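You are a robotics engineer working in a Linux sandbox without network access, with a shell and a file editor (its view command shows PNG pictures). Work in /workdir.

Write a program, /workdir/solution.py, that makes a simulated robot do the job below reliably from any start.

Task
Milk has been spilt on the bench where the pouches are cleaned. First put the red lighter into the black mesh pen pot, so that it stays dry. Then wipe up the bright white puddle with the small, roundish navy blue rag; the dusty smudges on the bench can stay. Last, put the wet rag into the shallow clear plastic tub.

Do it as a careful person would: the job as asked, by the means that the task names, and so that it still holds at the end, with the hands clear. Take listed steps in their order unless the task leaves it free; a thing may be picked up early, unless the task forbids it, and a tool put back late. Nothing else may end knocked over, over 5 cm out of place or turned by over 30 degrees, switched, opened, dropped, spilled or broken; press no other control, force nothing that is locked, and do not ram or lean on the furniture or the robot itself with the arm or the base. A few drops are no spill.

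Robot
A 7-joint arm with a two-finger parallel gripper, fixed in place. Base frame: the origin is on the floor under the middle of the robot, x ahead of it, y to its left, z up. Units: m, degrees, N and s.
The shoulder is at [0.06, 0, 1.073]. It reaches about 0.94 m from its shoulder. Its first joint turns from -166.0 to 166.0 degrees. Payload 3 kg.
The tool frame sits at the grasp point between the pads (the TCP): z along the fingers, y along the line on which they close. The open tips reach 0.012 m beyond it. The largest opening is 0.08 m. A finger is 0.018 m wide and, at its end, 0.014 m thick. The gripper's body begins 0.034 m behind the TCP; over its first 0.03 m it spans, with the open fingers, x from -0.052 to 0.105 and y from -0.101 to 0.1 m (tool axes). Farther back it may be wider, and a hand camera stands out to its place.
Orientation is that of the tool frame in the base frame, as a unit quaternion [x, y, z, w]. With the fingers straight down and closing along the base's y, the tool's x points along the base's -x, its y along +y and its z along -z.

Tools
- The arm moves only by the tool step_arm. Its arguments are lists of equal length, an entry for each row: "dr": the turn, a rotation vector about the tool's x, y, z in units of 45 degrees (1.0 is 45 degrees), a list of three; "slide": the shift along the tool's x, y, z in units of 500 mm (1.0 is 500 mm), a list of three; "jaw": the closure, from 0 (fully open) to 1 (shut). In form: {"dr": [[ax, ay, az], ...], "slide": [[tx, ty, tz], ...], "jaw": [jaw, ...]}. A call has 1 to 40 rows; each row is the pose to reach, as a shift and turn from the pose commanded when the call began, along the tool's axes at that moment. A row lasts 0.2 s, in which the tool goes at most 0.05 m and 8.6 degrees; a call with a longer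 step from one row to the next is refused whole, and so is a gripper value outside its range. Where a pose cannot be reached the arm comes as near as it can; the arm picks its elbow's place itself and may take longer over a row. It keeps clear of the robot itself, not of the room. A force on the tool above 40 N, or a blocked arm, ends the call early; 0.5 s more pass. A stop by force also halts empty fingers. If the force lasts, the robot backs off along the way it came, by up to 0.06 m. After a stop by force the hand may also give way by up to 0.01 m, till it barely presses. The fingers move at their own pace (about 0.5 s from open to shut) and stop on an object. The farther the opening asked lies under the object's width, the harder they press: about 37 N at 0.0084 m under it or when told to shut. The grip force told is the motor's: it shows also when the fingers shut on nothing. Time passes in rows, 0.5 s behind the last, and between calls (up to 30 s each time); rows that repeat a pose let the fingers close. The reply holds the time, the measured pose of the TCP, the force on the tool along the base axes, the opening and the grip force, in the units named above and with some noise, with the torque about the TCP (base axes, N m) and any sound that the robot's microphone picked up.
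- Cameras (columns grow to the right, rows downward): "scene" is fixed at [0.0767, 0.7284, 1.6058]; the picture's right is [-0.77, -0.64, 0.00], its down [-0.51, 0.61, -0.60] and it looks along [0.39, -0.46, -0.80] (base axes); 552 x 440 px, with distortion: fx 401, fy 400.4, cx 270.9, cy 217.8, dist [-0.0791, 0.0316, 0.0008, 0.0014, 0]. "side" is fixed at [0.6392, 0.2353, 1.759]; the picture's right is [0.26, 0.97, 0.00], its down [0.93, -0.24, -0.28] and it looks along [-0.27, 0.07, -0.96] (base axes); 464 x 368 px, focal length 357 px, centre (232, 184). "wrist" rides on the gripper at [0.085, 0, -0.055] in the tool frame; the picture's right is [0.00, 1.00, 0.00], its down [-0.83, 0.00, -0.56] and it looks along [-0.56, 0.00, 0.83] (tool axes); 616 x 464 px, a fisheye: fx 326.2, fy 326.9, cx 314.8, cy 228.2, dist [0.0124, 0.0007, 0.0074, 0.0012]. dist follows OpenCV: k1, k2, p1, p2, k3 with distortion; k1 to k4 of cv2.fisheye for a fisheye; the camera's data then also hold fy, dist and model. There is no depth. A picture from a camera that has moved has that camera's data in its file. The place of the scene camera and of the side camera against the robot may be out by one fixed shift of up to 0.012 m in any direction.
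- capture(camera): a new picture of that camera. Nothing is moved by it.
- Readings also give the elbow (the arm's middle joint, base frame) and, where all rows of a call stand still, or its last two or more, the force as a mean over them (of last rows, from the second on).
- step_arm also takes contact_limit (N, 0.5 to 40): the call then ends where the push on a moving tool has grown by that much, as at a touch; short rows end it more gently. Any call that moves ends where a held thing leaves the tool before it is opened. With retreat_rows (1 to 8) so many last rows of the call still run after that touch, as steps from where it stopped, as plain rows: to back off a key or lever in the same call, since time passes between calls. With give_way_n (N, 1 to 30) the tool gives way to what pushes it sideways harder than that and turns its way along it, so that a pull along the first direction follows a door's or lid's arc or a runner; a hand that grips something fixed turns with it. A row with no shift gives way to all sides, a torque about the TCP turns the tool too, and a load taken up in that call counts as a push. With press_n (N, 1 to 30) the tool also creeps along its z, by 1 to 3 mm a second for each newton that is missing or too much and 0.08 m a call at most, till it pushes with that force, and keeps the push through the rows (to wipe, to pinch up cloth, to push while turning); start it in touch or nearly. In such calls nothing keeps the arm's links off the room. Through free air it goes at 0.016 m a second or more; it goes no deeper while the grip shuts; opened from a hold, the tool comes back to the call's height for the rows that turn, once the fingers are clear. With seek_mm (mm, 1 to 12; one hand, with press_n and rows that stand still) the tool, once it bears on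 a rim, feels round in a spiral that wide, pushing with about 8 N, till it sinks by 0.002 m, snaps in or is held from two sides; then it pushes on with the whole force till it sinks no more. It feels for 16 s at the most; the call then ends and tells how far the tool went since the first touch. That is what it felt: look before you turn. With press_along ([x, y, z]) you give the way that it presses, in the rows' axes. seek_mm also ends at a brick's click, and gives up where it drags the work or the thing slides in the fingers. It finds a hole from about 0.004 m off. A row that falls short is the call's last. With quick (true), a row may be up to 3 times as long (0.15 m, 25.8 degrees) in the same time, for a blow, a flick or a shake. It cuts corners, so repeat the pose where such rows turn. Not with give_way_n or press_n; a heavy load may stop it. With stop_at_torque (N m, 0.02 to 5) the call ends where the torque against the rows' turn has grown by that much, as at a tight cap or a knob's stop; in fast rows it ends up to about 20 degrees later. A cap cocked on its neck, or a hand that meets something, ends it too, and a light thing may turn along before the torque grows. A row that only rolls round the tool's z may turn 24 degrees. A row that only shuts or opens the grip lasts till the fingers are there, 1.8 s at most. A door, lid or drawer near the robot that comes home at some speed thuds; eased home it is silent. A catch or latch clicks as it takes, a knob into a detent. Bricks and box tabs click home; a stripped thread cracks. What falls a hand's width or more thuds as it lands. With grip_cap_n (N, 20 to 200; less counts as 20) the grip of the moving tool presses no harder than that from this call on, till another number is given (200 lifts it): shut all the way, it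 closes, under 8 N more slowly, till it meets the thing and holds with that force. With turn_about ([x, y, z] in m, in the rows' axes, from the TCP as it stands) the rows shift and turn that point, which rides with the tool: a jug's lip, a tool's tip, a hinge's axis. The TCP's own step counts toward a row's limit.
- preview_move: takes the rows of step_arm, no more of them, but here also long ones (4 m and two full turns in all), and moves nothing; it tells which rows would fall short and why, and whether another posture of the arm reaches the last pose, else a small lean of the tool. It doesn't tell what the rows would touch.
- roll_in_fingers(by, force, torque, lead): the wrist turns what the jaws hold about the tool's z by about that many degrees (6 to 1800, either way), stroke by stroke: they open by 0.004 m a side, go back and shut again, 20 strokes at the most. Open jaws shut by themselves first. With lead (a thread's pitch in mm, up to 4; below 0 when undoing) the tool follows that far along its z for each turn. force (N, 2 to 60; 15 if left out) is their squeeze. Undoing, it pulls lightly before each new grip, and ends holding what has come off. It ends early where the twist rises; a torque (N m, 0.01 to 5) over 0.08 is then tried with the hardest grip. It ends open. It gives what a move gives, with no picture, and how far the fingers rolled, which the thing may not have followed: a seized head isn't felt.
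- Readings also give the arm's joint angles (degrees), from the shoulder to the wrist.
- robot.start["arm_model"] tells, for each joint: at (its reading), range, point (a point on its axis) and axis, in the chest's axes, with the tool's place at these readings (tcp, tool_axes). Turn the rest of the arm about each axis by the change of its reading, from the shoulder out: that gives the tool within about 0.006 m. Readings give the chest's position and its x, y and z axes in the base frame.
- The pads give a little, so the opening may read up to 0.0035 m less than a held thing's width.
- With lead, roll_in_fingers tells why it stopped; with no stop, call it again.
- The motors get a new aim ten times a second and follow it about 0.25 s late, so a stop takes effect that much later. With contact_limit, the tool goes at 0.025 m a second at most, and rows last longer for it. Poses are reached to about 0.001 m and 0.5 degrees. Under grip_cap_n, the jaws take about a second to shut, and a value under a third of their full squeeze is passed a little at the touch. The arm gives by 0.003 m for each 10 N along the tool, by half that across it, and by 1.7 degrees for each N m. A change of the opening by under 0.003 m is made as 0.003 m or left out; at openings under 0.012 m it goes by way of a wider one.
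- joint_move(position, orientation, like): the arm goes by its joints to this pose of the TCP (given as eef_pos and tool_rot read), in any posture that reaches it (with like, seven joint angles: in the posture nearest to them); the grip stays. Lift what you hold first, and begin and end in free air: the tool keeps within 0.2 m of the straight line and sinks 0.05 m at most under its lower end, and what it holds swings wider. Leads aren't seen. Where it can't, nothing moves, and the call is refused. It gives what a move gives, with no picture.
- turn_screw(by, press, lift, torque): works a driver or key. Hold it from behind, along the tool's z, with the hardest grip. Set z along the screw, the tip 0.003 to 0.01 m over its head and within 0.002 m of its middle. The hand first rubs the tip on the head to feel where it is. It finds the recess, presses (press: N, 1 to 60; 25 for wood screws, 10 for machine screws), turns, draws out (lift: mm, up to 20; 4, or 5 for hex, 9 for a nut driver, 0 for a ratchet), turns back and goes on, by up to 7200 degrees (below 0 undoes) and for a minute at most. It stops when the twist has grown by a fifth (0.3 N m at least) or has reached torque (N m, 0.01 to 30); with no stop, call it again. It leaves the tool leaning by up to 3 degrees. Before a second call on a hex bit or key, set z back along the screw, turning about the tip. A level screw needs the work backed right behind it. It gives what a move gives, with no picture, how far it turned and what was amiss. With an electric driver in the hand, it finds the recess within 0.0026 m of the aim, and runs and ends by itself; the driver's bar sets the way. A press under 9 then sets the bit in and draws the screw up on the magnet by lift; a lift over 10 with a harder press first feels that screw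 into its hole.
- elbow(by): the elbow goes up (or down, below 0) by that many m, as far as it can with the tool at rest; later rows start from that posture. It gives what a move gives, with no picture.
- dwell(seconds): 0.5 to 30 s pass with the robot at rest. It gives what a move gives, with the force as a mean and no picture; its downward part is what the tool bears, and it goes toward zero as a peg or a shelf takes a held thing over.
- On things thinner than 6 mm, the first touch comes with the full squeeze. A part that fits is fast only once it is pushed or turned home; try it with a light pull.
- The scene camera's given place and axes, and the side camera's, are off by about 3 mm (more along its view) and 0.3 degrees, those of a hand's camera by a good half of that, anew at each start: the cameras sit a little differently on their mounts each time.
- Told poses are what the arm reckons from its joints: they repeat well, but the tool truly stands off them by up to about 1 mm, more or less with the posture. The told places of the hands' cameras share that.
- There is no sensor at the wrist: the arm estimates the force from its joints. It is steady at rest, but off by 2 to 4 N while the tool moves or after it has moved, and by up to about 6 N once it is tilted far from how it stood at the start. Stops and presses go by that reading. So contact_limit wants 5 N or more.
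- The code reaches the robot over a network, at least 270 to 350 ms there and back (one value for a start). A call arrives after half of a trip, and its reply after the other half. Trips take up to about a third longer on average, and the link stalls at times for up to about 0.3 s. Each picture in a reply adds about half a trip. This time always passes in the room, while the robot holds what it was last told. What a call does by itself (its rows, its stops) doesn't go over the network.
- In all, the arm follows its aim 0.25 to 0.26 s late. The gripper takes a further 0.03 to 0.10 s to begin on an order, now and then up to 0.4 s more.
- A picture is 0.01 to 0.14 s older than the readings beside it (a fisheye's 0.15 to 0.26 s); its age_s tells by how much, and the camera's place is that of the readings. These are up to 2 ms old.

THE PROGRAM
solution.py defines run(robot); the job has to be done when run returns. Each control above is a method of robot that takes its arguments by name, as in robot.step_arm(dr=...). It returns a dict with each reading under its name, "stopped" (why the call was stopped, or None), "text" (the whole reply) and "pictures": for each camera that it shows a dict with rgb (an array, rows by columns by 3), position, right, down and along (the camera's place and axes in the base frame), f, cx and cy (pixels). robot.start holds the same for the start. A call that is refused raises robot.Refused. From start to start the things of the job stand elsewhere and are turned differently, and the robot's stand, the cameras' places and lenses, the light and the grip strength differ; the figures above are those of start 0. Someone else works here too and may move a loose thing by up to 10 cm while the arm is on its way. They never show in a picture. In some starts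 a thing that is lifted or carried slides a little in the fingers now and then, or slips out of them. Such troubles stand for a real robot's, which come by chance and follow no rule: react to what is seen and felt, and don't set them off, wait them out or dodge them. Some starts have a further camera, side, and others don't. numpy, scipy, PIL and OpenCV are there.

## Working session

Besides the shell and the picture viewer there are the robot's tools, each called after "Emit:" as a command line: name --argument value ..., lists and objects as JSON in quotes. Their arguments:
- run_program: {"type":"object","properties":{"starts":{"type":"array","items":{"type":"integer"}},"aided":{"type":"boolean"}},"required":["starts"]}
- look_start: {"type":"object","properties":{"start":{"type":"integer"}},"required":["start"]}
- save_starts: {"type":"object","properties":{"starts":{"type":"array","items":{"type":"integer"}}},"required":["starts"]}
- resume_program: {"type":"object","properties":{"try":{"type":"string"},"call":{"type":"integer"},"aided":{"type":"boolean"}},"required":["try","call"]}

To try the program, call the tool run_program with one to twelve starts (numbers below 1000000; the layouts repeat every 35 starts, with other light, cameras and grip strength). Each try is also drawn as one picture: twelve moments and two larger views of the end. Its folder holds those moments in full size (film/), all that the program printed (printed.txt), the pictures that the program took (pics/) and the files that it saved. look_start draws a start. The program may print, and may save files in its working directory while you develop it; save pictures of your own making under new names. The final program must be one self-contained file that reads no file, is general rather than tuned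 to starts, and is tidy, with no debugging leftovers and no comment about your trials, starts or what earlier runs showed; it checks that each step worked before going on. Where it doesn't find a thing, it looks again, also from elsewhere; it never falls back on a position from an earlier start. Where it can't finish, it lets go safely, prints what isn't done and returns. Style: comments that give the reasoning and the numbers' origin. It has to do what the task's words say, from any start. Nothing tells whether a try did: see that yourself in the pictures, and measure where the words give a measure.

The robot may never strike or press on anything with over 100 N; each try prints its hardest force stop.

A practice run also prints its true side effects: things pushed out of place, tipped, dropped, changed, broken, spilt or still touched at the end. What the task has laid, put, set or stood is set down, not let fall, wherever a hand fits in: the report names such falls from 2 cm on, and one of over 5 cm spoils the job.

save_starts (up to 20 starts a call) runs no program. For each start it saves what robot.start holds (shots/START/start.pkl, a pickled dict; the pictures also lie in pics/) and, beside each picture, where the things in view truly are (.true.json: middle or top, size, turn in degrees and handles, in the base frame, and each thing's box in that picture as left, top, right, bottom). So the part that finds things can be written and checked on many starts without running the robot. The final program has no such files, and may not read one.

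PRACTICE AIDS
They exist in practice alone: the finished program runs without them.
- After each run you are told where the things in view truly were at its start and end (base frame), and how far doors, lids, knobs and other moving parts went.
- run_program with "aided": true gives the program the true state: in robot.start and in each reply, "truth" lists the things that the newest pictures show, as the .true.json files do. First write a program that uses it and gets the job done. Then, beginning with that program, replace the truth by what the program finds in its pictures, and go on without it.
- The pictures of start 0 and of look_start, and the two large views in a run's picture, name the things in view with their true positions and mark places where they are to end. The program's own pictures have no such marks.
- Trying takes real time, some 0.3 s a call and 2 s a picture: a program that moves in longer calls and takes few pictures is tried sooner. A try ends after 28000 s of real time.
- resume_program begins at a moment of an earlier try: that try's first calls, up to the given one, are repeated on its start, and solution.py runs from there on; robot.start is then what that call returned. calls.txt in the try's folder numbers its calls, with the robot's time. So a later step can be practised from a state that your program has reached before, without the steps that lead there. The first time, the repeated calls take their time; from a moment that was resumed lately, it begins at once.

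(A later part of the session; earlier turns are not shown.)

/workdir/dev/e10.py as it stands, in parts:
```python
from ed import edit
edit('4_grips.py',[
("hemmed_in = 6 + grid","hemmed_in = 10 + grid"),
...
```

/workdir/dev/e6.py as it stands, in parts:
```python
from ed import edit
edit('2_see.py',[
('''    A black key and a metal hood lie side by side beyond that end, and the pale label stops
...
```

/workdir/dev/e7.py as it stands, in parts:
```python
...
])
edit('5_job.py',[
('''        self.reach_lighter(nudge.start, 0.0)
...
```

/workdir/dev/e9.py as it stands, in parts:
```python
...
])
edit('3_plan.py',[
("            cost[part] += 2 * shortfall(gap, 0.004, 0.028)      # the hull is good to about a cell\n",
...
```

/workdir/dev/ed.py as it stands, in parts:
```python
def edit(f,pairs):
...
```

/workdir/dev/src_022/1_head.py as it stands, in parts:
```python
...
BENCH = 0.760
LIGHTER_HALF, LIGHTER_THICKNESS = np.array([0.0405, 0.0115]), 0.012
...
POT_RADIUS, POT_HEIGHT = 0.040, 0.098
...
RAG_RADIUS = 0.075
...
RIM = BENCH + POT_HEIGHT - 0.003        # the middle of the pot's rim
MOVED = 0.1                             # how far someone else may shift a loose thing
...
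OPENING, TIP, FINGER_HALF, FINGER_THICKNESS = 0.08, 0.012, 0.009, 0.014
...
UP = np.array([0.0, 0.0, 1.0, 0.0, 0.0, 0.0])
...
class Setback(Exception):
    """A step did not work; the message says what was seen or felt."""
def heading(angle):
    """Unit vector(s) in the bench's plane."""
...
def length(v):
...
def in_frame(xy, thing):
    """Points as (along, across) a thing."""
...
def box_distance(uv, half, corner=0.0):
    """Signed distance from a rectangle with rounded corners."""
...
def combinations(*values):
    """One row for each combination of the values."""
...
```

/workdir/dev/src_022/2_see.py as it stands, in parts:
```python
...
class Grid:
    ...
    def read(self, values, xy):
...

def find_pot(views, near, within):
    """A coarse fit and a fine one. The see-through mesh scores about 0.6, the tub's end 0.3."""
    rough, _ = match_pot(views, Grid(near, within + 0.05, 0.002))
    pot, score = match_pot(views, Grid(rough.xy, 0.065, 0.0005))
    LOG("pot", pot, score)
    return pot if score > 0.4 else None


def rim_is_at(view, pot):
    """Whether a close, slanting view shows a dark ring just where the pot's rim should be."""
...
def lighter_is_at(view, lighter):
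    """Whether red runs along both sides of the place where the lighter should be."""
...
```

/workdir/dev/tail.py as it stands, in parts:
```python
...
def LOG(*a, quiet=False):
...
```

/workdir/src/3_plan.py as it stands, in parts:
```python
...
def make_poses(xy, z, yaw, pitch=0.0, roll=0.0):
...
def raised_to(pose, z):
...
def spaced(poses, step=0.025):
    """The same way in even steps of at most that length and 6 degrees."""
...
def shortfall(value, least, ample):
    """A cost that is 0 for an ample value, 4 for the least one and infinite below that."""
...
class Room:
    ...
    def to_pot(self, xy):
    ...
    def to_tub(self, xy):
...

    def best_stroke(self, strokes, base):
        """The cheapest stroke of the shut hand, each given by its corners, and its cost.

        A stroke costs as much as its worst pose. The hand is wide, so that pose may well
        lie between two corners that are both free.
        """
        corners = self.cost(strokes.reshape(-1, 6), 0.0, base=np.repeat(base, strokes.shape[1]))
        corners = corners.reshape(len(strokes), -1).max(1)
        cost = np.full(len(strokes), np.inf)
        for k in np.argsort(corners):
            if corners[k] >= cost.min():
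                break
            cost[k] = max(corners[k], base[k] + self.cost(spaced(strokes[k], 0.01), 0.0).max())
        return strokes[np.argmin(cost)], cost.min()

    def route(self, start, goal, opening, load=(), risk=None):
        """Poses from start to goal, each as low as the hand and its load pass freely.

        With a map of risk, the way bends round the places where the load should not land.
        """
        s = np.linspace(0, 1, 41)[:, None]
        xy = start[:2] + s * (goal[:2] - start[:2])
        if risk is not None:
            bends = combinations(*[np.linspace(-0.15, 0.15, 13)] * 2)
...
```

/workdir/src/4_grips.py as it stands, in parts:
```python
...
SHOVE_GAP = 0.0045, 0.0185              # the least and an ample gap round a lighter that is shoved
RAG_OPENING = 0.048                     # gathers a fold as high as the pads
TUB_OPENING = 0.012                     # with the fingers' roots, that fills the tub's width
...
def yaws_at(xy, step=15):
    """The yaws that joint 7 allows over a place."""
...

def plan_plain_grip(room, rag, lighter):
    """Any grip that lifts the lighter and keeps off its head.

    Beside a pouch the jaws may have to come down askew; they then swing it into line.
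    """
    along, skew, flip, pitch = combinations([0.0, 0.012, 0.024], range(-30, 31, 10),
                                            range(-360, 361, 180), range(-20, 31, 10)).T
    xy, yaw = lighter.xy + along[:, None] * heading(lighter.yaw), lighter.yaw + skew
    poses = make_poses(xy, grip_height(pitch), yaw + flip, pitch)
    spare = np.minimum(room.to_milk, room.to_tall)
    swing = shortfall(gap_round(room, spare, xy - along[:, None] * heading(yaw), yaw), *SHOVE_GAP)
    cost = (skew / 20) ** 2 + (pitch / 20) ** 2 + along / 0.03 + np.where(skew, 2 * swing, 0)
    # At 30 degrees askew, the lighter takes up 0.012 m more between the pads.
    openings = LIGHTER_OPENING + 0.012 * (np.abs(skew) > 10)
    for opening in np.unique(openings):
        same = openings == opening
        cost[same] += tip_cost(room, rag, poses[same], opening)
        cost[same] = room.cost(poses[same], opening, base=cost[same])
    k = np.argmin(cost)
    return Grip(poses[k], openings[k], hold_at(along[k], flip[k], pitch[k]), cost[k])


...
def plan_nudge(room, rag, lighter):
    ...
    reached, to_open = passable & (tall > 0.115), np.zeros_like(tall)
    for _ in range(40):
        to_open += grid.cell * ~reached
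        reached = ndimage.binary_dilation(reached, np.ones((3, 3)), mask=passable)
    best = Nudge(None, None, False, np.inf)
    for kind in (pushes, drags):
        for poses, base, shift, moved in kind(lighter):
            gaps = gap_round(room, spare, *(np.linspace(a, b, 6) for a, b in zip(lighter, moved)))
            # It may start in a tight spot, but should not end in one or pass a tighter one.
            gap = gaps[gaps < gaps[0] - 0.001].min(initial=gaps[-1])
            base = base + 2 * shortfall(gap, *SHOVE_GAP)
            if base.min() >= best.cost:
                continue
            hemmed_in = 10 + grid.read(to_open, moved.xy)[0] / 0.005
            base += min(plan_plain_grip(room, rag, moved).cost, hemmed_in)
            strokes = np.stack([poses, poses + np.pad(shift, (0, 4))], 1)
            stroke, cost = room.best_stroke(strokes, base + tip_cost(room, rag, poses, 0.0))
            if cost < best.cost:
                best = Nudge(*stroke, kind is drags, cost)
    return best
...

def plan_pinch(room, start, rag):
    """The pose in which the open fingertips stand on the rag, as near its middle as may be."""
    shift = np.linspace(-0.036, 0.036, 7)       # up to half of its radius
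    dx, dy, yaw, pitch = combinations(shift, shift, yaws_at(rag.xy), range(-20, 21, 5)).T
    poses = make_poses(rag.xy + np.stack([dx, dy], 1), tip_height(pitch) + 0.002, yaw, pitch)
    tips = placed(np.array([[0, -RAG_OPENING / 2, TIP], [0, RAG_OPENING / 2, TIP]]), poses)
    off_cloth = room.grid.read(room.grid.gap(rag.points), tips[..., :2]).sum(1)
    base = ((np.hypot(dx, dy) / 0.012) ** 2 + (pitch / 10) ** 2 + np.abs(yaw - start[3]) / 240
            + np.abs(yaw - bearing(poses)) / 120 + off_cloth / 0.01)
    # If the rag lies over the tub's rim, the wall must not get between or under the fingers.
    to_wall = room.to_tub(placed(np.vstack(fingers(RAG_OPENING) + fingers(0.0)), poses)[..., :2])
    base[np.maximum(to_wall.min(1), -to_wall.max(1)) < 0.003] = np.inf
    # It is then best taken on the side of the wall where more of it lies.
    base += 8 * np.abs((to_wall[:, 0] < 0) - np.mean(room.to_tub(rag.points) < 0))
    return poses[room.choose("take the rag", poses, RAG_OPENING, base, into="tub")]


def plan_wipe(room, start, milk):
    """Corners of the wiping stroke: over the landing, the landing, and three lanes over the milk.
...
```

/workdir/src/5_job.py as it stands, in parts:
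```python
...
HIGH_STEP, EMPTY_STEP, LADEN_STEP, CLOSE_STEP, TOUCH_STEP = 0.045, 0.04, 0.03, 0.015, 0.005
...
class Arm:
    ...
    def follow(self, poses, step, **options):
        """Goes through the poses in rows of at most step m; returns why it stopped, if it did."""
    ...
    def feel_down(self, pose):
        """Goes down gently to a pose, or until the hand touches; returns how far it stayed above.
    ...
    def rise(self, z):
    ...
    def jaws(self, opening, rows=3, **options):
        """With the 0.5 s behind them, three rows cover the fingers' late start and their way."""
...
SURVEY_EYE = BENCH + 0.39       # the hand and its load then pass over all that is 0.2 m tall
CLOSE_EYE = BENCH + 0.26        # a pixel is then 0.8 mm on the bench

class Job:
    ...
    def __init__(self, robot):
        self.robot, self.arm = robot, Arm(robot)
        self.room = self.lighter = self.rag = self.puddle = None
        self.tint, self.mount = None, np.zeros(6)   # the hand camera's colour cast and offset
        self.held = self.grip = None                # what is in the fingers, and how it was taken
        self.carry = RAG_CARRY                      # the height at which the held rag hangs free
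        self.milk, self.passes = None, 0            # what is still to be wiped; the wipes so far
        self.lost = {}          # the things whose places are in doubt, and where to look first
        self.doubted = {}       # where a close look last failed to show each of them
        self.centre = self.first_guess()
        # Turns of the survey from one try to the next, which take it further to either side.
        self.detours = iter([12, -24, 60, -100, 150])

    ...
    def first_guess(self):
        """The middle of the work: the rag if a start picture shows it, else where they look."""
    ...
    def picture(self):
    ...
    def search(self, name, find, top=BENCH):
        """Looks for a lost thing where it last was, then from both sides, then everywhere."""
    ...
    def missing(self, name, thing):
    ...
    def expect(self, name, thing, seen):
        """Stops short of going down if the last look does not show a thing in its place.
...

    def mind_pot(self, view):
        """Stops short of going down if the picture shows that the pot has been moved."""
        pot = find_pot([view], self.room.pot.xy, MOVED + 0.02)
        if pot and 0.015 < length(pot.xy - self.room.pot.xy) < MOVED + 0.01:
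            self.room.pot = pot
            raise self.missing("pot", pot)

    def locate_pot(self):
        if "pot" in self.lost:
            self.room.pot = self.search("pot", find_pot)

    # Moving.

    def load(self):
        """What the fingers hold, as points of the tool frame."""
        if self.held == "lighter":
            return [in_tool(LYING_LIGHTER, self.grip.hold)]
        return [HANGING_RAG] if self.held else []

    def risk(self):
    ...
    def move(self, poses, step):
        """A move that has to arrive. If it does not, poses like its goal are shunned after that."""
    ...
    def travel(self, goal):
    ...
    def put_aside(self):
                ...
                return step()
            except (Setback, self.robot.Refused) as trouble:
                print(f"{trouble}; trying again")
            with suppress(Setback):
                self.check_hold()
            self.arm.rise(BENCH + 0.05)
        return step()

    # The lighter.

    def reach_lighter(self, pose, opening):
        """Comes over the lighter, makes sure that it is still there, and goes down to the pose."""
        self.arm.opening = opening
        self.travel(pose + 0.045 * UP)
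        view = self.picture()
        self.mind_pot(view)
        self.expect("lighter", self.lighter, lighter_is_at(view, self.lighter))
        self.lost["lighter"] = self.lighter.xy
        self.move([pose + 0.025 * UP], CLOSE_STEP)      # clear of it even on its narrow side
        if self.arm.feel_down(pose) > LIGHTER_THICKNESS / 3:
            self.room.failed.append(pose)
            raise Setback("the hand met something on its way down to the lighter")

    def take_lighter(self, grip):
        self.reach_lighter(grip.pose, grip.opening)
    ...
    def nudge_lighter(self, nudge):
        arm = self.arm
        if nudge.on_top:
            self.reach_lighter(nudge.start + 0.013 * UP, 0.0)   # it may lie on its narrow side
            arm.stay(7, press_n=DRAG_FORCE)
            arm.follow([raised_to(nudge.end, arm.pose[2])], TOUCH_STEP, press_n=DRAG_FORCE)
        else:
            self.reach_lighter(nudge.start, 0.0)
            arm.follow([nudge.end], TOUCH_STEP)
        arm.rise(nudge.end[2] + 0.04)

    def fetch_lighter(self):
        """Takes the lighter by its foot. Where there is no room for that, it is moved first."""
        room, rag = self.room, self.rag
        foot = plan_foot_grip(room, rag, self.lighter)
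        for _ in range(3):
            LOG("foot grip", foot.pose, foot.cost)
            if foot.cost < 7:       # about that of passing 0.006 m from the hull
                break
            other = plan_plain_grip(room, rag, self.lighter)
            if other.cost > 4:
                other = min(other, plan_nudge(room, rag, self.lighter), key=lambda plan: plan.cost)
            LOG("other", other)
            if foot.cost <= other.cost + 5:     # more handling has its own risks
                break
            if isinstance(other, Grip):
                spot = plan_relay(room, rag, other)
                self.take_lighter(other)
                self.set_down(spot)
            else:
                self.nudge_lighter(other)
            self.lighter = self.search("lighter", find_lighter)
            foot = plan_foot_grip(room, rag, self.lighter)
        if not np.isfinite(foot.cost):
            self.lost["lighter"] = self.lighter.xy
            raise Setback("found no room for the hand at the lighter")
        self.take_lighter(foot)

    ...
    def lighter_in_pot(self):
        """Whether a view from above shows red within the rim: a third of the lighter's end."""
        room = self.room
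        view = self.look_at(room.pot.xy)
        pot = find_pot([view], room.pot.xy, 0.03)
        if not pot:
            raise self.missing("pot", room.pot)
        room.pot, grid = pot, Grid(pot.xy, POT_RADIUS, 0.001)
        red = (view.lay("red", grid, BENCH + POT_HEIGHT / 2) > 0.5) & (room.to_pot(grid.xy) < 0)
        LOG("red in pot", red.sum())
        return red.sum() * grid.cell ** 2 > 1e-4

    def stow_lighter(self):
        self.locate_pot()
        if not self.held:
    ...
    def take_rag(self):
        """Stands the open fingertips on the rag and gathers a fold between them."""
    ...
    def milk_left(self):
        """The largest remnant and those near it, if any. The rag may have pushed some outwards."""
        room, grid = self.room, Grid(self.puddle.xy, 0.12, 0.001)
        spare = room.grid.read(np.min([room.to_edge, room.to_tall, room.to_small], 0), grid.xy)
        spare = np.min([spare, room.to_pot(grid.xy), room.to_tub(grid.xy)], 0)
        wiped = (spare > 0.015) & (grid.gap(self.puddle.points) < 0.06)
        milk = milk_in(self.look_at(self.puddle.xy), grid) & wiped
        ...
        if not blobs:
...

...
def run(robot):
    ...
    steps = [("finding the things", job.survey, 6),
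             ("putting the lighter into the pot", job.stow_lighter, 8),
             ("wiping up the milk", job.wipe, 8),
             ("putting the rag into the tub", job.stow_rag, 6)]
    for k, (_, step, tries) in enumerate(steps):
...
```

```bash
cd /workdir; ls runs | tail -12; cat dev/lg.sh; cut -c1-210 runs/025_start27/log.txt | grep -v 'white\|bar ' | head -90; cat runs/025_start27/printed.txt
```

```text
023_start28
023_start29
023_start31
024_start29
025_start24
025_start27
025_start29
025_start40
025_start46
025_start59
025_start62
025_start64
#!/bin/bash
# lg.sh run from-pattern [count]
sed -n "/$2/,\$p" /workdir/runs/$1/log.txt | grep -v -e 'cheapest look 0' -e '^   bar' -e '^   white' | sed -e "s/{'camera': 'wrist'}//; s/Thing(xy=array//; s/step_ //; s/np.float64//g; s/contact_limit/cl/" | cut -c1-165 | head -${3:-40}
   cheapest look 0.7330716166360238 4745 5040
1 joint 0  t3.3 p[0.6681, 0.2898, 1.0606] F[-1.0, 0.8, 0.0] w0.08/0.0 q[42, 37, -13, 67, -18, 94, -39]  
2 capture {'camera': 'wrist'}
   cheapest look 0.7330716166360239 4745 5040
3 step_ 6  t5.9 p[0.5151, 0.4944, 1.0602] F[-0.8, -0.6, 2.3] w0.08/0.0 q[58, 36, -4, 69, -24, 94, -36]  
4 capture {'camera': 'wrist'}
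   cheapest look 0.7330716166360236 4745 5040
5 step_ 6  t8.8 p[0.2961, 0.6311, 1.0614] F[0.0, 3.2, -0.2] w0.08/0.0 q[75, 36, 3, 68, -27, 95, -35]  
6 capture {'camera': 'wrist'}
   cheapest look 0.5698741348963023 1872 5040
7 step_ 16  t13.4 p[0.3305, 0.7774, 1.059] F[-1.0, -1.7, -1.5] w0.08/0.0 q[60, 42, 20, 68, -38, 51, -128]  
8 capture {'camera': 'wrist'}
   cheapest look 0.5698741348963023 1872 5040
9 step_ 6  t16.3 p[0.5356, 0.6734, 1.0607] F[0.6, -2.5, 0.8] w0.08/0.2 q[47, 42, 16, 68, -35, 50, -129]  
10 capture {'camera': 'wrist'}
   cheapest look 0.569874134896302 1872 5040
11 step_ 6  t18.9 p[0.7008, 0.5162, 1.0601] F[0.3, 0.4, -0.4] w0.08/0.1 q[33, 41, 12, 68, -32, 49, -130]  
12 capture {'camera': 'wrist'}
   cheapest look 0.5698741348963027 1872 5040
13 step_ 6  t21.6 p[0.8199, 0.3186, 1.0612] F[-0.6, -0.1, -0.9] w0.08/0.1 q[22, 41, 5, 68, -27, 48, -132]  
14 capture {'camera': 'wrist'}
   mount 471 [ 1.779  -0.0653 -0.2951] [-0.2793 -0.1116  0.2498] 0.002 0.0005663136641902119
   pot Thing(xy=array([0.4373, 0.5069]), yaw=0.0) 0.5952404141426086
   tub Thing(xy=array([0.6863, 0.4134]), yaw=164.0) 0.7262105941772461
   foot grip [   0.3987    0.7442    0.7762 -254.3578   20.        0.    ] inf
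   other Nudge(start=array([  0.4093,   0.7144,   0.7868,  39.0164, -28.    ,   0.    ]), end=array([  0.4593,   0.6654,   0.7868,  39.0164, -28.    ,   0.    ]), on_top=True, cost=np.float64(13.828302038892172
   route 0.43966904899232157 0.0 0.02453628092261632
15 step_ 30  t46.3 p[0.4108, 0.7159, 0.8454] F[-1.1, -0.6, 0.6] w0.0/21.1 q[78, 53, -17, 83, -1, 21, 33]  
16 capture {'camera': 'wrist'}
   pot Thing(xy=array([0.3523, 0.6174]), yaw=0.0) 0.06151091679930687
   lighter at [-0.0316 -0.0094] [0.0405 0.0173]
17 step_ 2  t48.2 p[0.409, 0.714, 0.8246] F[0.1, -2.3, 1.9] w0.0/21.3 q[79, 55, -18, 83, -2, 19, 34]  
18 step_ 5 {'contact_limit': 6} t50.0 p[0.4092, 0.7149, 0.8002] F[-0.9, 0.4, -1.3] w0.0/21.0 q[78, 58, -17, 81, -1, 18, 34]  
19 step_ 7 {'press_n': 8} t52.2 p[0.4095, 0.716, 0.7878] F[-1.1, -2.2, 8.2] w0.0/20.7 q[78, 60, -17, 80, -1, 18, 35]  
20 step_ 15 {'press_n': 8} t56.0 p[0.4578, 0.6669, 0.7872] F[-4.1, 0.1, 10.1] w0.0/21.1 q[72, 56, -14, 87, -2, 12, 29]  
21 step_ 3  t57.4 p[0.4593, 0.6643, 0.8211] F[-2.1, -2.6, -0.9] w0.0/20.8 q[72, 52, -15, 90, -2, 15, 28]  
   cheapest look 2.6815396610455884 253 5040
   route 1.1381401421224602 0.0 0.027283777739935604
22 step_ 31  t64.6 p[0.361, 0.709, 0.9302] F[-1.1, 0.3, 0.2] w0.0/20.9 q[64, 44, 11, 78, -45, 54, -88]  
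23 step_ 1  t66.0 p[0.3612, 0.7089, 0.93] F[-0.6, -0.9, 0.6] w0.08/0.2 q[64, 44, 11, 78, -45, 54, -87]  
24 capture {'camera': 'wrist'}
   cheapest look 0.16512656395686603 378 5040
   route 0.0 0.0 0.03456581931185049
25 step_ 8  t69.1 p[0.4106, 0.6648, 0.9302] F[-2.7, 0.1, -0.3] w0.08/0.2 q[59, 40, 10, 84, -44, 52, -86]  
26 capture {'camera': 'wrist'}
   foot grip [   0.4476    0.6945    0.7762 -254.1975   20.        0.    ] inf
   other Nudge(start=array([ 0.4915,  0.6363,  0.7748, 35.8025, -7.    ,  0.    ]), end=array([ 0.4694,  0.63  ,  0.7748, 35.8025, -7.    ,  0.    ]), on_top=False, cost=np.float64(7.435264840431345))
   route 0.0 0.5 0.013203963546207648
27 step_ 31  t80.0 p[0.4925, 0.6357, 0.8211] F[-1.3, -0.9, 2.3] w0.0/22.5 q[59, 55, -4, 74, 1, 46, 21]  
28 capture {'camera': 'wrist'}
   pot Thing(xy=array([0.3828, 0.5954]), yaw=0.0) 0.273445188999176
   lighter at [-0.0263 -0.0092] [0.0075 0.0159]
>> the lighter is not to be seen where it was; trying again
   cheapest look 2.3632729148557776 299 5040
   route 0.006775872118928165 0.5 0.013289742973389645
29 step_ 21  t86.0 p[0.4813, 0.6231, 0.9293] F[-2.2, 0.0, 0.9] w0.0/22.3 q[51, 53, -4, 60, 34, 79, 81]  
30 step_ 1  t87.5 p[0.4813, 0.6231, 0.9295] F[-2.2, 0.0, 1.0] w0.0796/0.0 q[51, 53, -4, 60, 34, 79, 81]  
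31 capture {'camera': 'wrist'}
   foot grip [   0.4473    0.6956    0.7762 -254.9315   20.        0.    ] inf
   other Nudge(start=array([  0.4893,   0.6359,   0.7756,  35.0685, -14.    ,   0.    ]), end=array([  0.4671,   0.6299,   0.7756,  35.0685, -14.    ,   0.    ]), on_top=False, cost=np.float64(6.742016342143652
   route 0.0 0.5 0.015724896981702353
32 step_ 22  t96.3 p[0.489, 0.6358, 0.8209] F[-0.1, -2.3, 1.0] w0.0/22.7 q[62, 52, -6, 81, -1, 34, 23]  
33 capture {'camera': 'wrist'}
   pot Thing(xy=array([0.2023, 0.2719]), yaw=0.0) 0.0
   lighter at [-0.0275 -0.0095] [0.0392 0.0169]
34 step_ 2  t98.1 p[0.4888, 0.6359, 0.7999] F[-1.5, -0.7, 0.1] w0.0/22.5 q[62, 54, -6, 81, 0, 32, 24]  
35 step_ 5 {'contact_limit': 6} t100.2 p[0.4894, 0.6366, 0.7817] F[-1.0, -1.1, 2.8] w0.0/22.8 q[61, 56, -6, 80, 0, 31, 24] stopped in row 5: the force on the tool changed by as much as was asked; the commanded 
36 step_ 2 {'contact_limit': 6} t101.5 p[0.4884, 0.6352, 0.7765] F[-1.7, -0.5, 3.5] w0.0/22.8 q[62, 57, -6, 80, -1, 31, 24]  
37 step_ 5  t103.4 p[0.4695, 0.6294, 0.7767] F[-0.1, -1.0, 6.4] w0.0/22.2 q[63, 54, -6, 85, -1, 29, 25]  
38 step_ 3  t104.8 p[0.4676, 0.6295, 0.8131] F[-2.3, -0.1, -0.9] w0.0/22.8 q[63, 50, -7, 87, -1, 31, 25]  
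   cheapest look 2.4575550250038267 296 5040
   route 0.006827379046653182 0.5 0.028788680275755877
39 step_ 22  t110.3 p[0.4818, 0.6237, 0.931] F[-2.6, -0.6, 0.3] w0.0/22.8 q[51, 53, -3, 59, 34, 79, 81]  
40 step_ 1  t111.9 p[0.4816, 0.6238, 0.9311] F[-2.5, -0.7, 0.3] w0.08/0.0 q[51, 53, -3, 59, 34, 79, 81]  
41 capture {'camera': 'wrist'}
   foot grip [   0.4456    0.6958    0.7762 -270.       20.        0.    ] inf
   other Grip(pose=array([ 0.4456,  0.6633,  0.7738, 60.    ,  0.    ,  0.    ]), opening=np.float64(0.052000000000000005), hold=array([0.    , 0.    , 0.7738, 0.    , 0.    , 0.    ]), cost=np.float64(5.032327
   cheapest lay the lighter down 4.2291437906687035 259 2496
   route 0.028293185437386927 0.5 0.014217492640112956
42 step_ 24  t121.1 p[0.4456, 0.6644, 0.8187] F[-0.4, -1.9, -0.1] w0.052/0.1 q[59, 59, 1, 64, -1, 57, 1]  
43 capture {'camera': 'wrist'}
   pot Thing(xy=array([0.3883, 0.5834]), yaw=0.0) 0.41480934619903564
>> the pot is not to be seen where it was; trying again
   cheapest look 1.18466597013518 680 5040
   route 0.38869408017868107 0.0 0.013326224565349914
44 step_ 17  t126.3 p[0.4345, 0.5835, 0.9302] F[-1.1, -1.0, 0.0] w0.052/0.1 q[50, 48, 1, 66, 22, 86, 45]  
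45 step_ 1  t127.5 p[0.4345, 0.5834, 0.93] F[-1.1, -1.0, 0.0] w0.08/0.1 q[50, 48, 1, 66, 22, 86, 45]  
46 capture {'camera': 'wrist'}
   pot Thing(xy=array([0.3908, 0.5799]), yaw=0.0) 0.768343985080719
   foot grip [   0.4456    0.6958    0.7762 -270.       20.        0.    ] inf
the lighter is not to be seen where it was; trying again
the pot is not to be seen where it was; trying again
found no room for the hand at the lighter; trying again
found no room for the hand at the lighter; trying again
found no room for the hand at the lighter; trying again
found no room for the hand at the lighter; trying again
found no room for the hand at the lighter; trying again
found no room for the hand at the lighter. Not done: putting the lighter into the pot, wiping up the milk, putting the rag into the tub.
```

```bash
cd /workdir/dev; python tr.py 025_start27; python tr.py 025_start62; cat rm.py; cat tr.py; cat caps.py; cat audit.py
```

```text
20 step [0.4578, 0.6669, 0.7872] | lighter [0.454, 0.667, 0.766] 106.0 0
27 step [0.4925, 0.6357, 0.8211] | pot [0.383, 0.591, 0.809] 1.0 0
32 step [0.489, 0.6358, 0.8209] | pot [0.387, 0.589, 0.809] 2.0 0
35 step [0.4894, 0.6366, 0.7817] | pot [0.403, 0.591, 0.815] 2.0 11
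37 step [0.4695, 0.6294, 0.7767] | lighter [0.446, 0.663, 0.766] 91.0 0; pot [0.391, 0.583, 0.813] 5.0 7
38 step [0.4676, 0.6295, 0.8131] | pot [0.39, 0.581, 0.809] 6.0 0
20 step [0.4551, 0.6677, 0.7865] | lighter [0.454, 0.667, 0.766] 106.0 0
31 step [0.4646, 0.6308, 0.7755] | lighter [0.442, 0.665, 0.766] 89.0 0
36 step [0.4415, 0.6644, 0.8192] | pot [0.37, 0.574, 0.809] 4.0 0
38 step [0.441, 0.6638, 0.799] | pot [0.377, 0.576, 0.809] 4.0 0
39 step [0.441, 0.6643, 0.7839] | pot [0.382, 0.579, 0.809] 3.0 0
from replay import *
import os
def room_of(run):
    f=f'/tmp/room2_{run}.pkl'
    if not os.path.exists(f):
        V=views(run); ks=sorted(V)[:7]; vs=[V[k][0] for k in ks]; T=V[ks[-1]][2]
        c=find_rag(vs,np.array([.55,.58]),.2).xy
        pot,tub,li,rag=(g(vs,c,SURVEYED) for g in (find_pot,find_tub,find_lighter,find_rag)); pud=find_puddle(vs,c,SURVEYED,tub)
        room=Room(vs,c,pot,tub,li,pud)
        pickle.dump((room.__dict__|{'grid':None,'pot':tuple(pot),'tub':tuple(tub)},c,tuple(li),tuple(rag),tuple(pud),T,LAST['heights'][-1][0]),open(f,'wb'))
    d,c,li,rag,pud,T,H=pickle.load(open(f,'rb'))
    room=Room.__new__(Room); room.__dict__=d; room.grid=Grid(c,SURVEYED+.05,.005); room.pot=Thing(*d['pot']); room.tub=Thing(*d['tub']); room.H=H
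    return room,Thing(*li),Patch(*rag),Patch(*pud),T
import pickle,sys,glob,numpy as np
st,calls=pickle.load(open(glob.glob(f'/workdir/runs/{sys.argv[1]}/rec.pkl')[0],'rb'))
a=int(sys.argv[2]) if len(sys.argv)>2 else 0; b=int(sys.argv[3]) if len(sys.argv)>3 else 999
last={}
for i,(n,k,o) in enumerate(calls,1):
    if not isinstance(o,dict): continue
    out=[]
    for t in o.get('truth',[]):
        key=t['name']
        if 'slim red' in key or 'key' in key or 'thread' in key or 'grey-lined' in key: continue
        c=np.array(t.get('centre',t.get('top',[0,0,0])))
        if key in last and (np.linalg.norm(c-last[key][0])>0.0025 or abs(t.get('tilt',0)-last[key][1])>2): out.append(f"{key.split()[-1]} {c.tolist()} {t.get('yaw','')} {t.get('tilt','')}")
        elif key in last: continue
        last[key]=c,t.get('tilt',0)
    if out and a<=i<=b: print(i,n[:4],o.get('eef_pos',''),'|','; '.join(out))
# caps.py run:call ... -> a.png
from replay import *
ims=[];names=[]
for a in sys.argv[1:]:
    run,c=a.split(':'); r=Fake(run)
    for k in c.split(','):
        ims.append(np.asarray(r.calls[int(k)-1][2]['pictures']['wrist']['rgb'])); names.append(f'{run} {k}')
m=mont(ims,min(len(ims),3 if len(ims)!=4 else 2),names)
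if m.shape[1]>1500: m=cv2.resize(m,None,fx=1500/m.shape[1],fy=1500/m.shape[1],interpolation=cv2.INTER_AREA)
save('/workdir/dev/a.png',m)
from rm import *
def rows(prev,k):
    R=Rotation.from_quat(prev['tool_rot']); P=np.array(prev['eef_pos'])+R.apply(np.array(k['slide'])*.5)
    Q=R*Rotation.from_rotvec(np.radians(np.array(k['dr'])*45))
    P=np.vstack([prev['eef_pos'],P]); M=np.concatenate([R.as_matrix()[None],Q.as_matrix()])
    return np.vstack([P,(P[1:]+P[:-1])/2]),np.concatenate([M,(M[1:]+M[:-1])/2])
for d in sorted(sum((glob.glob(f'/workdir/runs/{p}*') for p in sys.argv[1:]),[])):
    run=d.split('/')[-1]; room,li,rag,pud,T=room_of(run); r=Fake(run); prev=r.start; out=[]
    for i,(n,k,o) in enumerate(r.calls,1):
        if not isinstance(o,dict): continue
        if n=='step_arm':
            room.pot=Thing(np.array(T['pen pot']['centre'][:2]),0); t=T['clear plastic tub']; room.tub=Thing(np.array(t['centre'][:2]),t['yaw'])
            P,M=rows(prev,k)
            if length(P[-1]-prev['eef_pos'])>.003:
                for name,pts in (('hand',HAND),('fing',np.vstack(fingers(o['grip_width'])))):
                    X=P[:,None]+pts@M.transpose(0,2,1); xy,h=X[...,:2],X[...,2]-BENCH
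                    hull=ndimage.map_coordinates(room.field,[*np.moveaxis(room.grid.index(xy),-1,0),h/.005],order=1,mode='nearest').min()
                    tub=np.hypot(room.to_tub(xy),np.maximum(h-TUB_HEIGHT,0)).min(); pot=np.hypot(np.maximum(room.to_pot(xy),0),np.maximum(h-POT_HEIGHT,0)).min()
                    if room.to_pot(P[:,:2]).max()<0: pot=1
                    if room.to_tub(P[:,:2]).max()<0: tub*=4
                    out+=[f'{i}:{name}-{a} {v*1000:.0f}' for a,v in (('hull',hull),('tub',tub),('pot',pot)) if v<.008]
        if 'eef_pos' in o: prev=o
        T=T|{x['name']:x for x in o.get('truth',[])}
    print(run,*out,sep='  ',flush=True)
```

View /workdir/runs/025_start27/film.png

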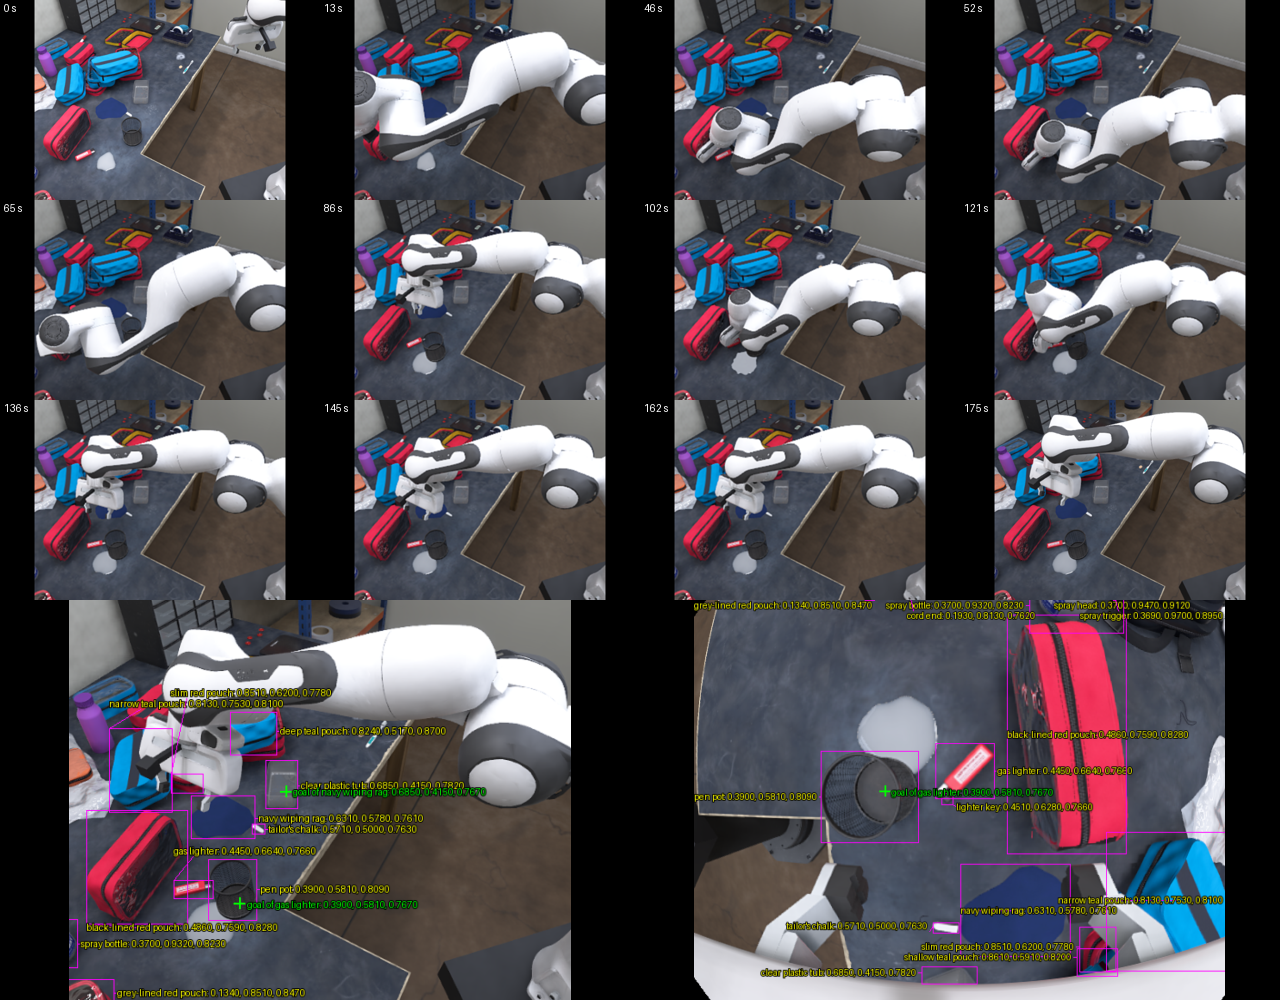

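```bash
cd /workdir/dev; cp -r ../src src_025; cat > /tmp/e.py <<'EOF'
from ed import edit
edit('2_see.py',[
('''def find_pot(views, near, within):''','''def find_pot(views, near, within, least=0.4):'''),
('''    return pot if score > 0.4 else None''','''    return pot if score > least else None'''),
])
edit('3_plan.py',[
('    def best_stroke(self','    def route(','''    def best_stroke(self, strokes, base, opening=0.0, into=None):
        """The cheapest of the strokes, each given by its corners, and its cost.

        A stroke costs as much as its worst pose. The hand is wide, so that pose may well
        lie between two corners that are both free.
        """
        corners = self.cost(strokes.reshape(-1, 6), opening, into=into,
                            base=np.repeat(base, strokes.shape[1]))
        corners = corners.reshape(len(strokes), -1).max(1)
        cost = np.full(len(strokes), np.inf)
        for k in np.argsort(corners):
            if corners[k] >= cost.min():
                break
            between = self.cost(spaced(strokes[k], 0.01), opening, into=into)
            cost[k] = max(corners[k], base[k] + between.max())
        return strokes[np.argmin(cost)], cost.min()

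'''),
])
edit('4_grips.py',[
('''RAG_OPENING = 0.048 ''','''WALL_OPENING = 0.026                    # 0.012 m of play on either side of the pot's wall
RAG_OPENING = 0.048 '''),
('''def plan_pinch(room, start, rag):''','''def plan_pot_carry(room, start, dislike, to_loose=np.inf):
    """The pose that pinches the pot's wall, and the one that stands it, unturned, on a new spot.

    The spot is chosen by a map of costs. The pot goes there in a straight line, just off the
    bench. With the TCP level with the rim, the fingertips stay above a lighter in it.
    """
    grid = room.grid
    spare = np.min([room.to_edge, room.to_tall, room.to_small, room.to_tub(grid.xy)], 0)
    spots, base = grid.xy[::3, ::3].reshape(-1, 2), dislike[::3, ::3].ravel()
    gaps = grid.read(np.minimum(spare, to_loose), np.linspace(room.pot.xy, spots, 15)) - POT_RADIUS
    base = base + shortfall(tightest(gaps), *SHOVE_GAP)
    k, yaw, side = combinations(np.argsort(base)[:40], yaws_at(room.pot.xy), [-90, 90]).T
    spots, base = spots[k.astype(int)], base[k.astype(int)] + np.abs(yaw - start[3]) / 120
    wall = (POT_RADIUS - 0.001) * heading(yaw + side)
    strokes = make_poses(np.stack([room.pot.xy + wall, spots + wall], 1), BENCH + POT_HEIGHT,
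                         yaw[:, None])
    stroke, cost = room.best_stroke(strokes, base, WALL_OPENING, "pot")
    LOG("carry", cost, stroke)
    if not np.isfinite(cost):
        raise Setback("found no room to move the pot")
    return stroke


def plan_pinch(room, start, rag):'''),
('''def plan_plain_grip(''','''def tightest(gaps):
    """The gap that counts along a way: it may start tight, but not end so or get tighter."""
    return np.where(gaps < gaps[0] - 0.001, gaps, gaps[-1]).min(0)


def plan_plain_grip('''),
('''            # It may start in a tight spot, but should not end in one or pass a tighter one.
            gap = gaps[gaps < gaps[0] - 0.001].min(initial=gaps[-1])
            base = base + 2 * shortfall(gap, *SHOVE_GAP)
''','''            base = base + 2 * shortfall(tightest(gaps), *SHOVE_GAP)
'''),
])
edit('5_job.py',[
('''        self.centre = self.first_guess()
''','''        self.pot_home = None    # where the pot stood before it had to be moved out of the way
        self.centre = self.first_guess()
'''),
('    def mind_pot(self','    # Moving.','''    def mind_pot(self, view):
        """Stops short of going down if the picture hints that the pot has been moved.

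        From so near it scores only half as much as from above, and other things under 0.2.
        """
        pot = find_pot([view], self.room.pot.xy, MOVED + 0.02, least=0.22)
        if pot and 0.015 < length(pot.xy - self.room.pot.xy) < MOVED + 0.01:
            raise self.missing("pot", pot)

    def locate_pot(self):
        if "pot" in self.lost:
            # From here the hand and its load pass over the pot, wherever it stands.
            self.arm.rise(POT_HEIGHT + (self.carry if self.held == "rag" else BENCH + 0.03))
            self.room.pot = self.search("pot", find_pot, RIM)

'''),
('''    # The lighter.
''','''    # The pot.

    def carry_pot(self, dislike, to_loose=np.inf):
        arm, room = self.arm, self.room
        start, end = plan_pot_carry(room, arm.pose, dislike, to_loose)
        spot = room.pot.xy + end[:2] - start[:2]
        arm.opening = WALL_OPENING
        self.travel(start + 0.06 * UP)      # from there, the picture holds the whole rim
        self.expect("pot", room.pot, rim_is_at(self.picture(), room.pot))
        self.move([start + 0.02 * UP], CLOSE_STEP)
        if arm.feel_down(start) < TIP / 3:
            arm.jaws(0.0)
            arm.follow([start + 0.01 * UP] * 2 + [end + 0.01 * UP], 2 * TOUCH_STEP)
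            arm.feel_down(raised_to(arm.pose, end[2]))
            arm.jaws(WALL_OPENING)
        self.lost["pot"] = room.pot.xy + arm.pose[:2] - start[:2]
        self.locate_pot()
        if length(room.pot.xy - spot) > 0.015:
            raise Setback("the pot did not get to its new spot")

    def clear_pot_from(self, points, gap):
        """Stands the pot well away from the work if it is nearer than that to any of the points."""
        room, grid = self.room, self.room.grid
        if room.to_pot(points).min() >= gap:
            return
        self.put_aside()
        if self.pot_home is None:
            self.pot_home = room.pot.xy
        to_loose = length(grid.xy - self.lost.get("rag", self.rag.xy)) - RAG_RADIUS
        if self.lighter:
            to_loose = np.minimum(to_loose, box_distance(in_frame(grid.xy, self.lighter),
                                                         LIGHTER_HALF))
        # The hand needs 0.04 m on its narrow side and 0.125 m on its wide one.
        free = np.minimum(to_loose, room.to_milk) - POT_RADIUS
        self.carry_pot(shortfall(free, 0.04, 0.125) + room.to_pot(grid.xy) / 0.1, to_loose)

    def put_pot_back(self):
        if self.pot_home is not None:
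            self.lost["pot"] = self.room.pot.xy
            self.locate_pot()
            # Up to 0.05 m off counts as in its place; the rest is a margin.
            if length(self.room.pot.xy - self.pot_home) > 0.03:
                self.carry_pot(shortfall(-length(self.room.grid.xy - self.pot_home), -0.03, 0))

    # The lighter.
'''),
('''        self.expect("lighter", self.lighter, lighter_is_at(view, self.lighter))
        self.lost["lighter"] = self.lighter.xy
''','''        # If something hides the lighter or stops the hand, it may be the pot all the same.
        self.lost.update(lighter=self.lighter.xy, pot=self.room.pot.xy)
        self.expect("lighter", self.lighter, lighter_is_at(view, self.lighter))
'''),
('''            raise Setback("the hand met something on its way down to the lighter")
''','''            raise Setback("the hand met something on its way down to the lighter")
        del self.lost["pot"]
'''),
('''            self.lost["lighter"] = self.lighter.xy
            raise Setback("found no room for the hand at the lighter")''','''            self.lost["lighter"] = self.lighter.xy
            self.clear_pot_from(self.lighter.xy, 0.125)
            raise Setback("found no room for the hand at the lighter")'''),
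('''        LOG("red in pot", red.sum())
        return red.sum() * grid.cell ** 2 > 1e-4
''','''        LOG("red in pot", red.sum())
        if red.sum() * grid.cell ** 2 > 1e-4:
            self.lighter = None     # no longer on the bench
        return self.lighter is None
'''),
('''                self.lighter = self.search("lighter", find_lighter)
            self.fetch_lighter()''','''                self.lighter = self.search("lighter", find_lighter)
            self.clear_pot_from(self.milk, UNWIPED)
            self.fetch_lighter()'''),
('''(spare > 0.015) & (grid.gap''','''(spare > UNWIPED) & (grid.gap'''),
('''CLOSE_EYE = BENCH + 0.26 ''','''UNWIPED = 0.015                 # the rag cannot be steered nearer than this to other things
CLOSE_EYE = BENCH + 0.26 '''),
('''        arm = self.arm
        if not self.held:
            self.take_rag()
        over, landing, *lanes = plan_wipe(self.room, arm.pose, self.milk)
        self.travel(raised_to(over, self.carry))
        arm.follow([landing + 0.007 * UP], CLOSE_STEP)
''','''        arm = self.arm
        self.locate_pot()
        self.clear_pot_from(self.milk, UNWIPED)
        if not self.held:
            self.take_rag()
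        try:
            over, landing, *lanes = plan_wipe(self.room, arm.pose, self.milk)
        except Setback:
            self.clear_pot_from(self.milk, 0.125)
            raise
        self.travel(raised_to(over, self.carry))
        arm.follow([landing + 0.007 * UP], CLOSE_STEP)
'''),
('''job.stow_lighter, 8)''','''job.stow_lighter, 10)'''),
('''job.stow_rag, 6)]''','''job.stow_rag, 6),
             ("putting the pot back, if it had to be moved", job.put_pot_back, 3)]'''),
])
EOF
cp /tmp/e.py ./e_pot.py; python e_pot.py; cd ..; python build.py
```

```text
1824 lines
```

Emit:
run_program --starts '[27,62]' --aided true

```text
start 27: the program ran to its end; ended at 259 s after 96 calls; force stops 0; side effects: none; picture: runs/026_start27/film.png
truly, at the start (base frame, m): gas lighter middle [0.406, 0.714, 0.766], turned 106.0 degrees; pen pot middle [0.436, 0.508, 0.809], turned 2.0 degrees; navy wiping rag middle [0.631, 0.578, 0.761], its own corners [[0.566, 0.542, 0.761], [0.61, 0.504, 0.761], [0.709, 0.567, 0.761], [0.63, 0.654, 0.761]], 100% lying open; clear plastic tub middle [0.685, 0.415, 0.782], turned 164.0 degrees
truly, at the end (base frame, m): gas lighter middle [0.438, 0.518, 0.803], turned 93.0 degrees; pen pot middle [0.436, 0.508, 0.809], turned 2.0 degrees; navy wiping rag middle [0.687, 0.415, 0.776], its own corners [[0.629, 0.44, 0.78], [0.624, 0.406, 0.787], [0.73, 0.398, 0.765], [0.724, 0.434, 0.768]], 37% lying open; clear plastic tub middle [0.685, 0.415, 0.782], turned 164.0 degrees; deep teal pouch middle [0.824, 0.517, 0.87]; slim red pouch middle [0.919, 0.435, 0.818]; tailor's chalk middle [0.571, 0.5, 0.763], turned 35.0 degrees; slim red pouch middle [0.919, 0.435, 0.779]; shallow teal pouch middle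 [0.861, 0.591, 0.82]; wooden toggle middle [0.849, 0.141, 0.762], turned -45.0 degrees; slim red pouch middle [0.851, 0.62, 0.778]; small toothbrush for seams middle [0.834, 0.1, 0.764], turned -45.0 degrees; narrow teal pouch middle [0.813, 0.753, 0.81]
truly, parts that move: lighter key slides from 0 (shut) to 5 (open) mm: -0 at the start, -0 to -0 on the way, -0 at the end; spray trigger turns from 0 (shut) to 20 (open) degrees: -0 at the start, -0 to -0 on the way, -0 at the end
some milk is left; trying again
The lighter is in the pot, the milk is wiped up and the rag is in the tub.

start 62: the program ran to its end; ended at 237 s after 90 calls; force stops 1, the hardest at 40 N; side effects: none; picture: runs/026_start62/film.png
truly, at the start (base frame, m): gas lighter middle [0.406, 0.714, 0.766], turned 106.0 degrees; pen pot middle [0.436, 0.508, 0.809], turned 2.0 degrees; navy wiping rag middle [0.631, 0.578, 0.761], its own corners [[0.566, 0.542, 0.761], [0.61, 0.504, 0.761], [0.709, 0.567, 0.761], [0.63, 0.654, 0.761]], 100% lying open; clear plastic tub middle [0.685, 0.415, 0.782], turned 164.0 degrees
truly, at the end (base frame, m): gas lighter middle [0.424, 0.514, 0.804], turned -173.0 degrees; pen pot middle [0.436, 0.508, 0.809], turned 2.0 degrees; navy wiping rag middle [0.688, 0.404, 0.775], its own corners [[0.625, 0.418, 0.791], [0.633, 0.412, 0.765], [0.724, 0.418, 0.765], [0.737, 0.433, 0.765]], 43% lying open; clear plastic tub middle [0.685, 0.415, 0.782], turned 164.0 degrees; deep teal pouch middle [0.824, 0.517, 0.87]; slim red pouch middle [0.919, 0.435, 0.818]; tailor's chalk middle [0.571, 0.5, 0.763], turned 35.0 degrees; slim red pouch middle [0.919, 0.435, 0.779]; shallow teal pouch middle [0.861, 0.591, 0.82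]; wooden toggle middle [0.849, 0.141, 0.762], turned -45.0 degrees; slim red pouch middle [0.851, 0.62, 0.778]; lighter key middle [0.436, 0.521, 0.77], slid to -0.0 (shut 0.0, open 0.005); small toothbrush for seams middle [0.834, 0.1, 0.764], turned -45.0 degrees; narrow teal pouch middle [0.813, 0.753, 0.81]
truly, parts that move: lighter key slides from 0 (shut) to 5 (open) mm: -0 at the start, -0 to -0 on the way, -0 at the end; spray trigger turns from 0 (shut) to 20 (open) degrees: -0 at the start, -0 to -0 on the way, -0 at the end
The lighter is in the pot, the milk is wiped up and the rag is in the tub.
```

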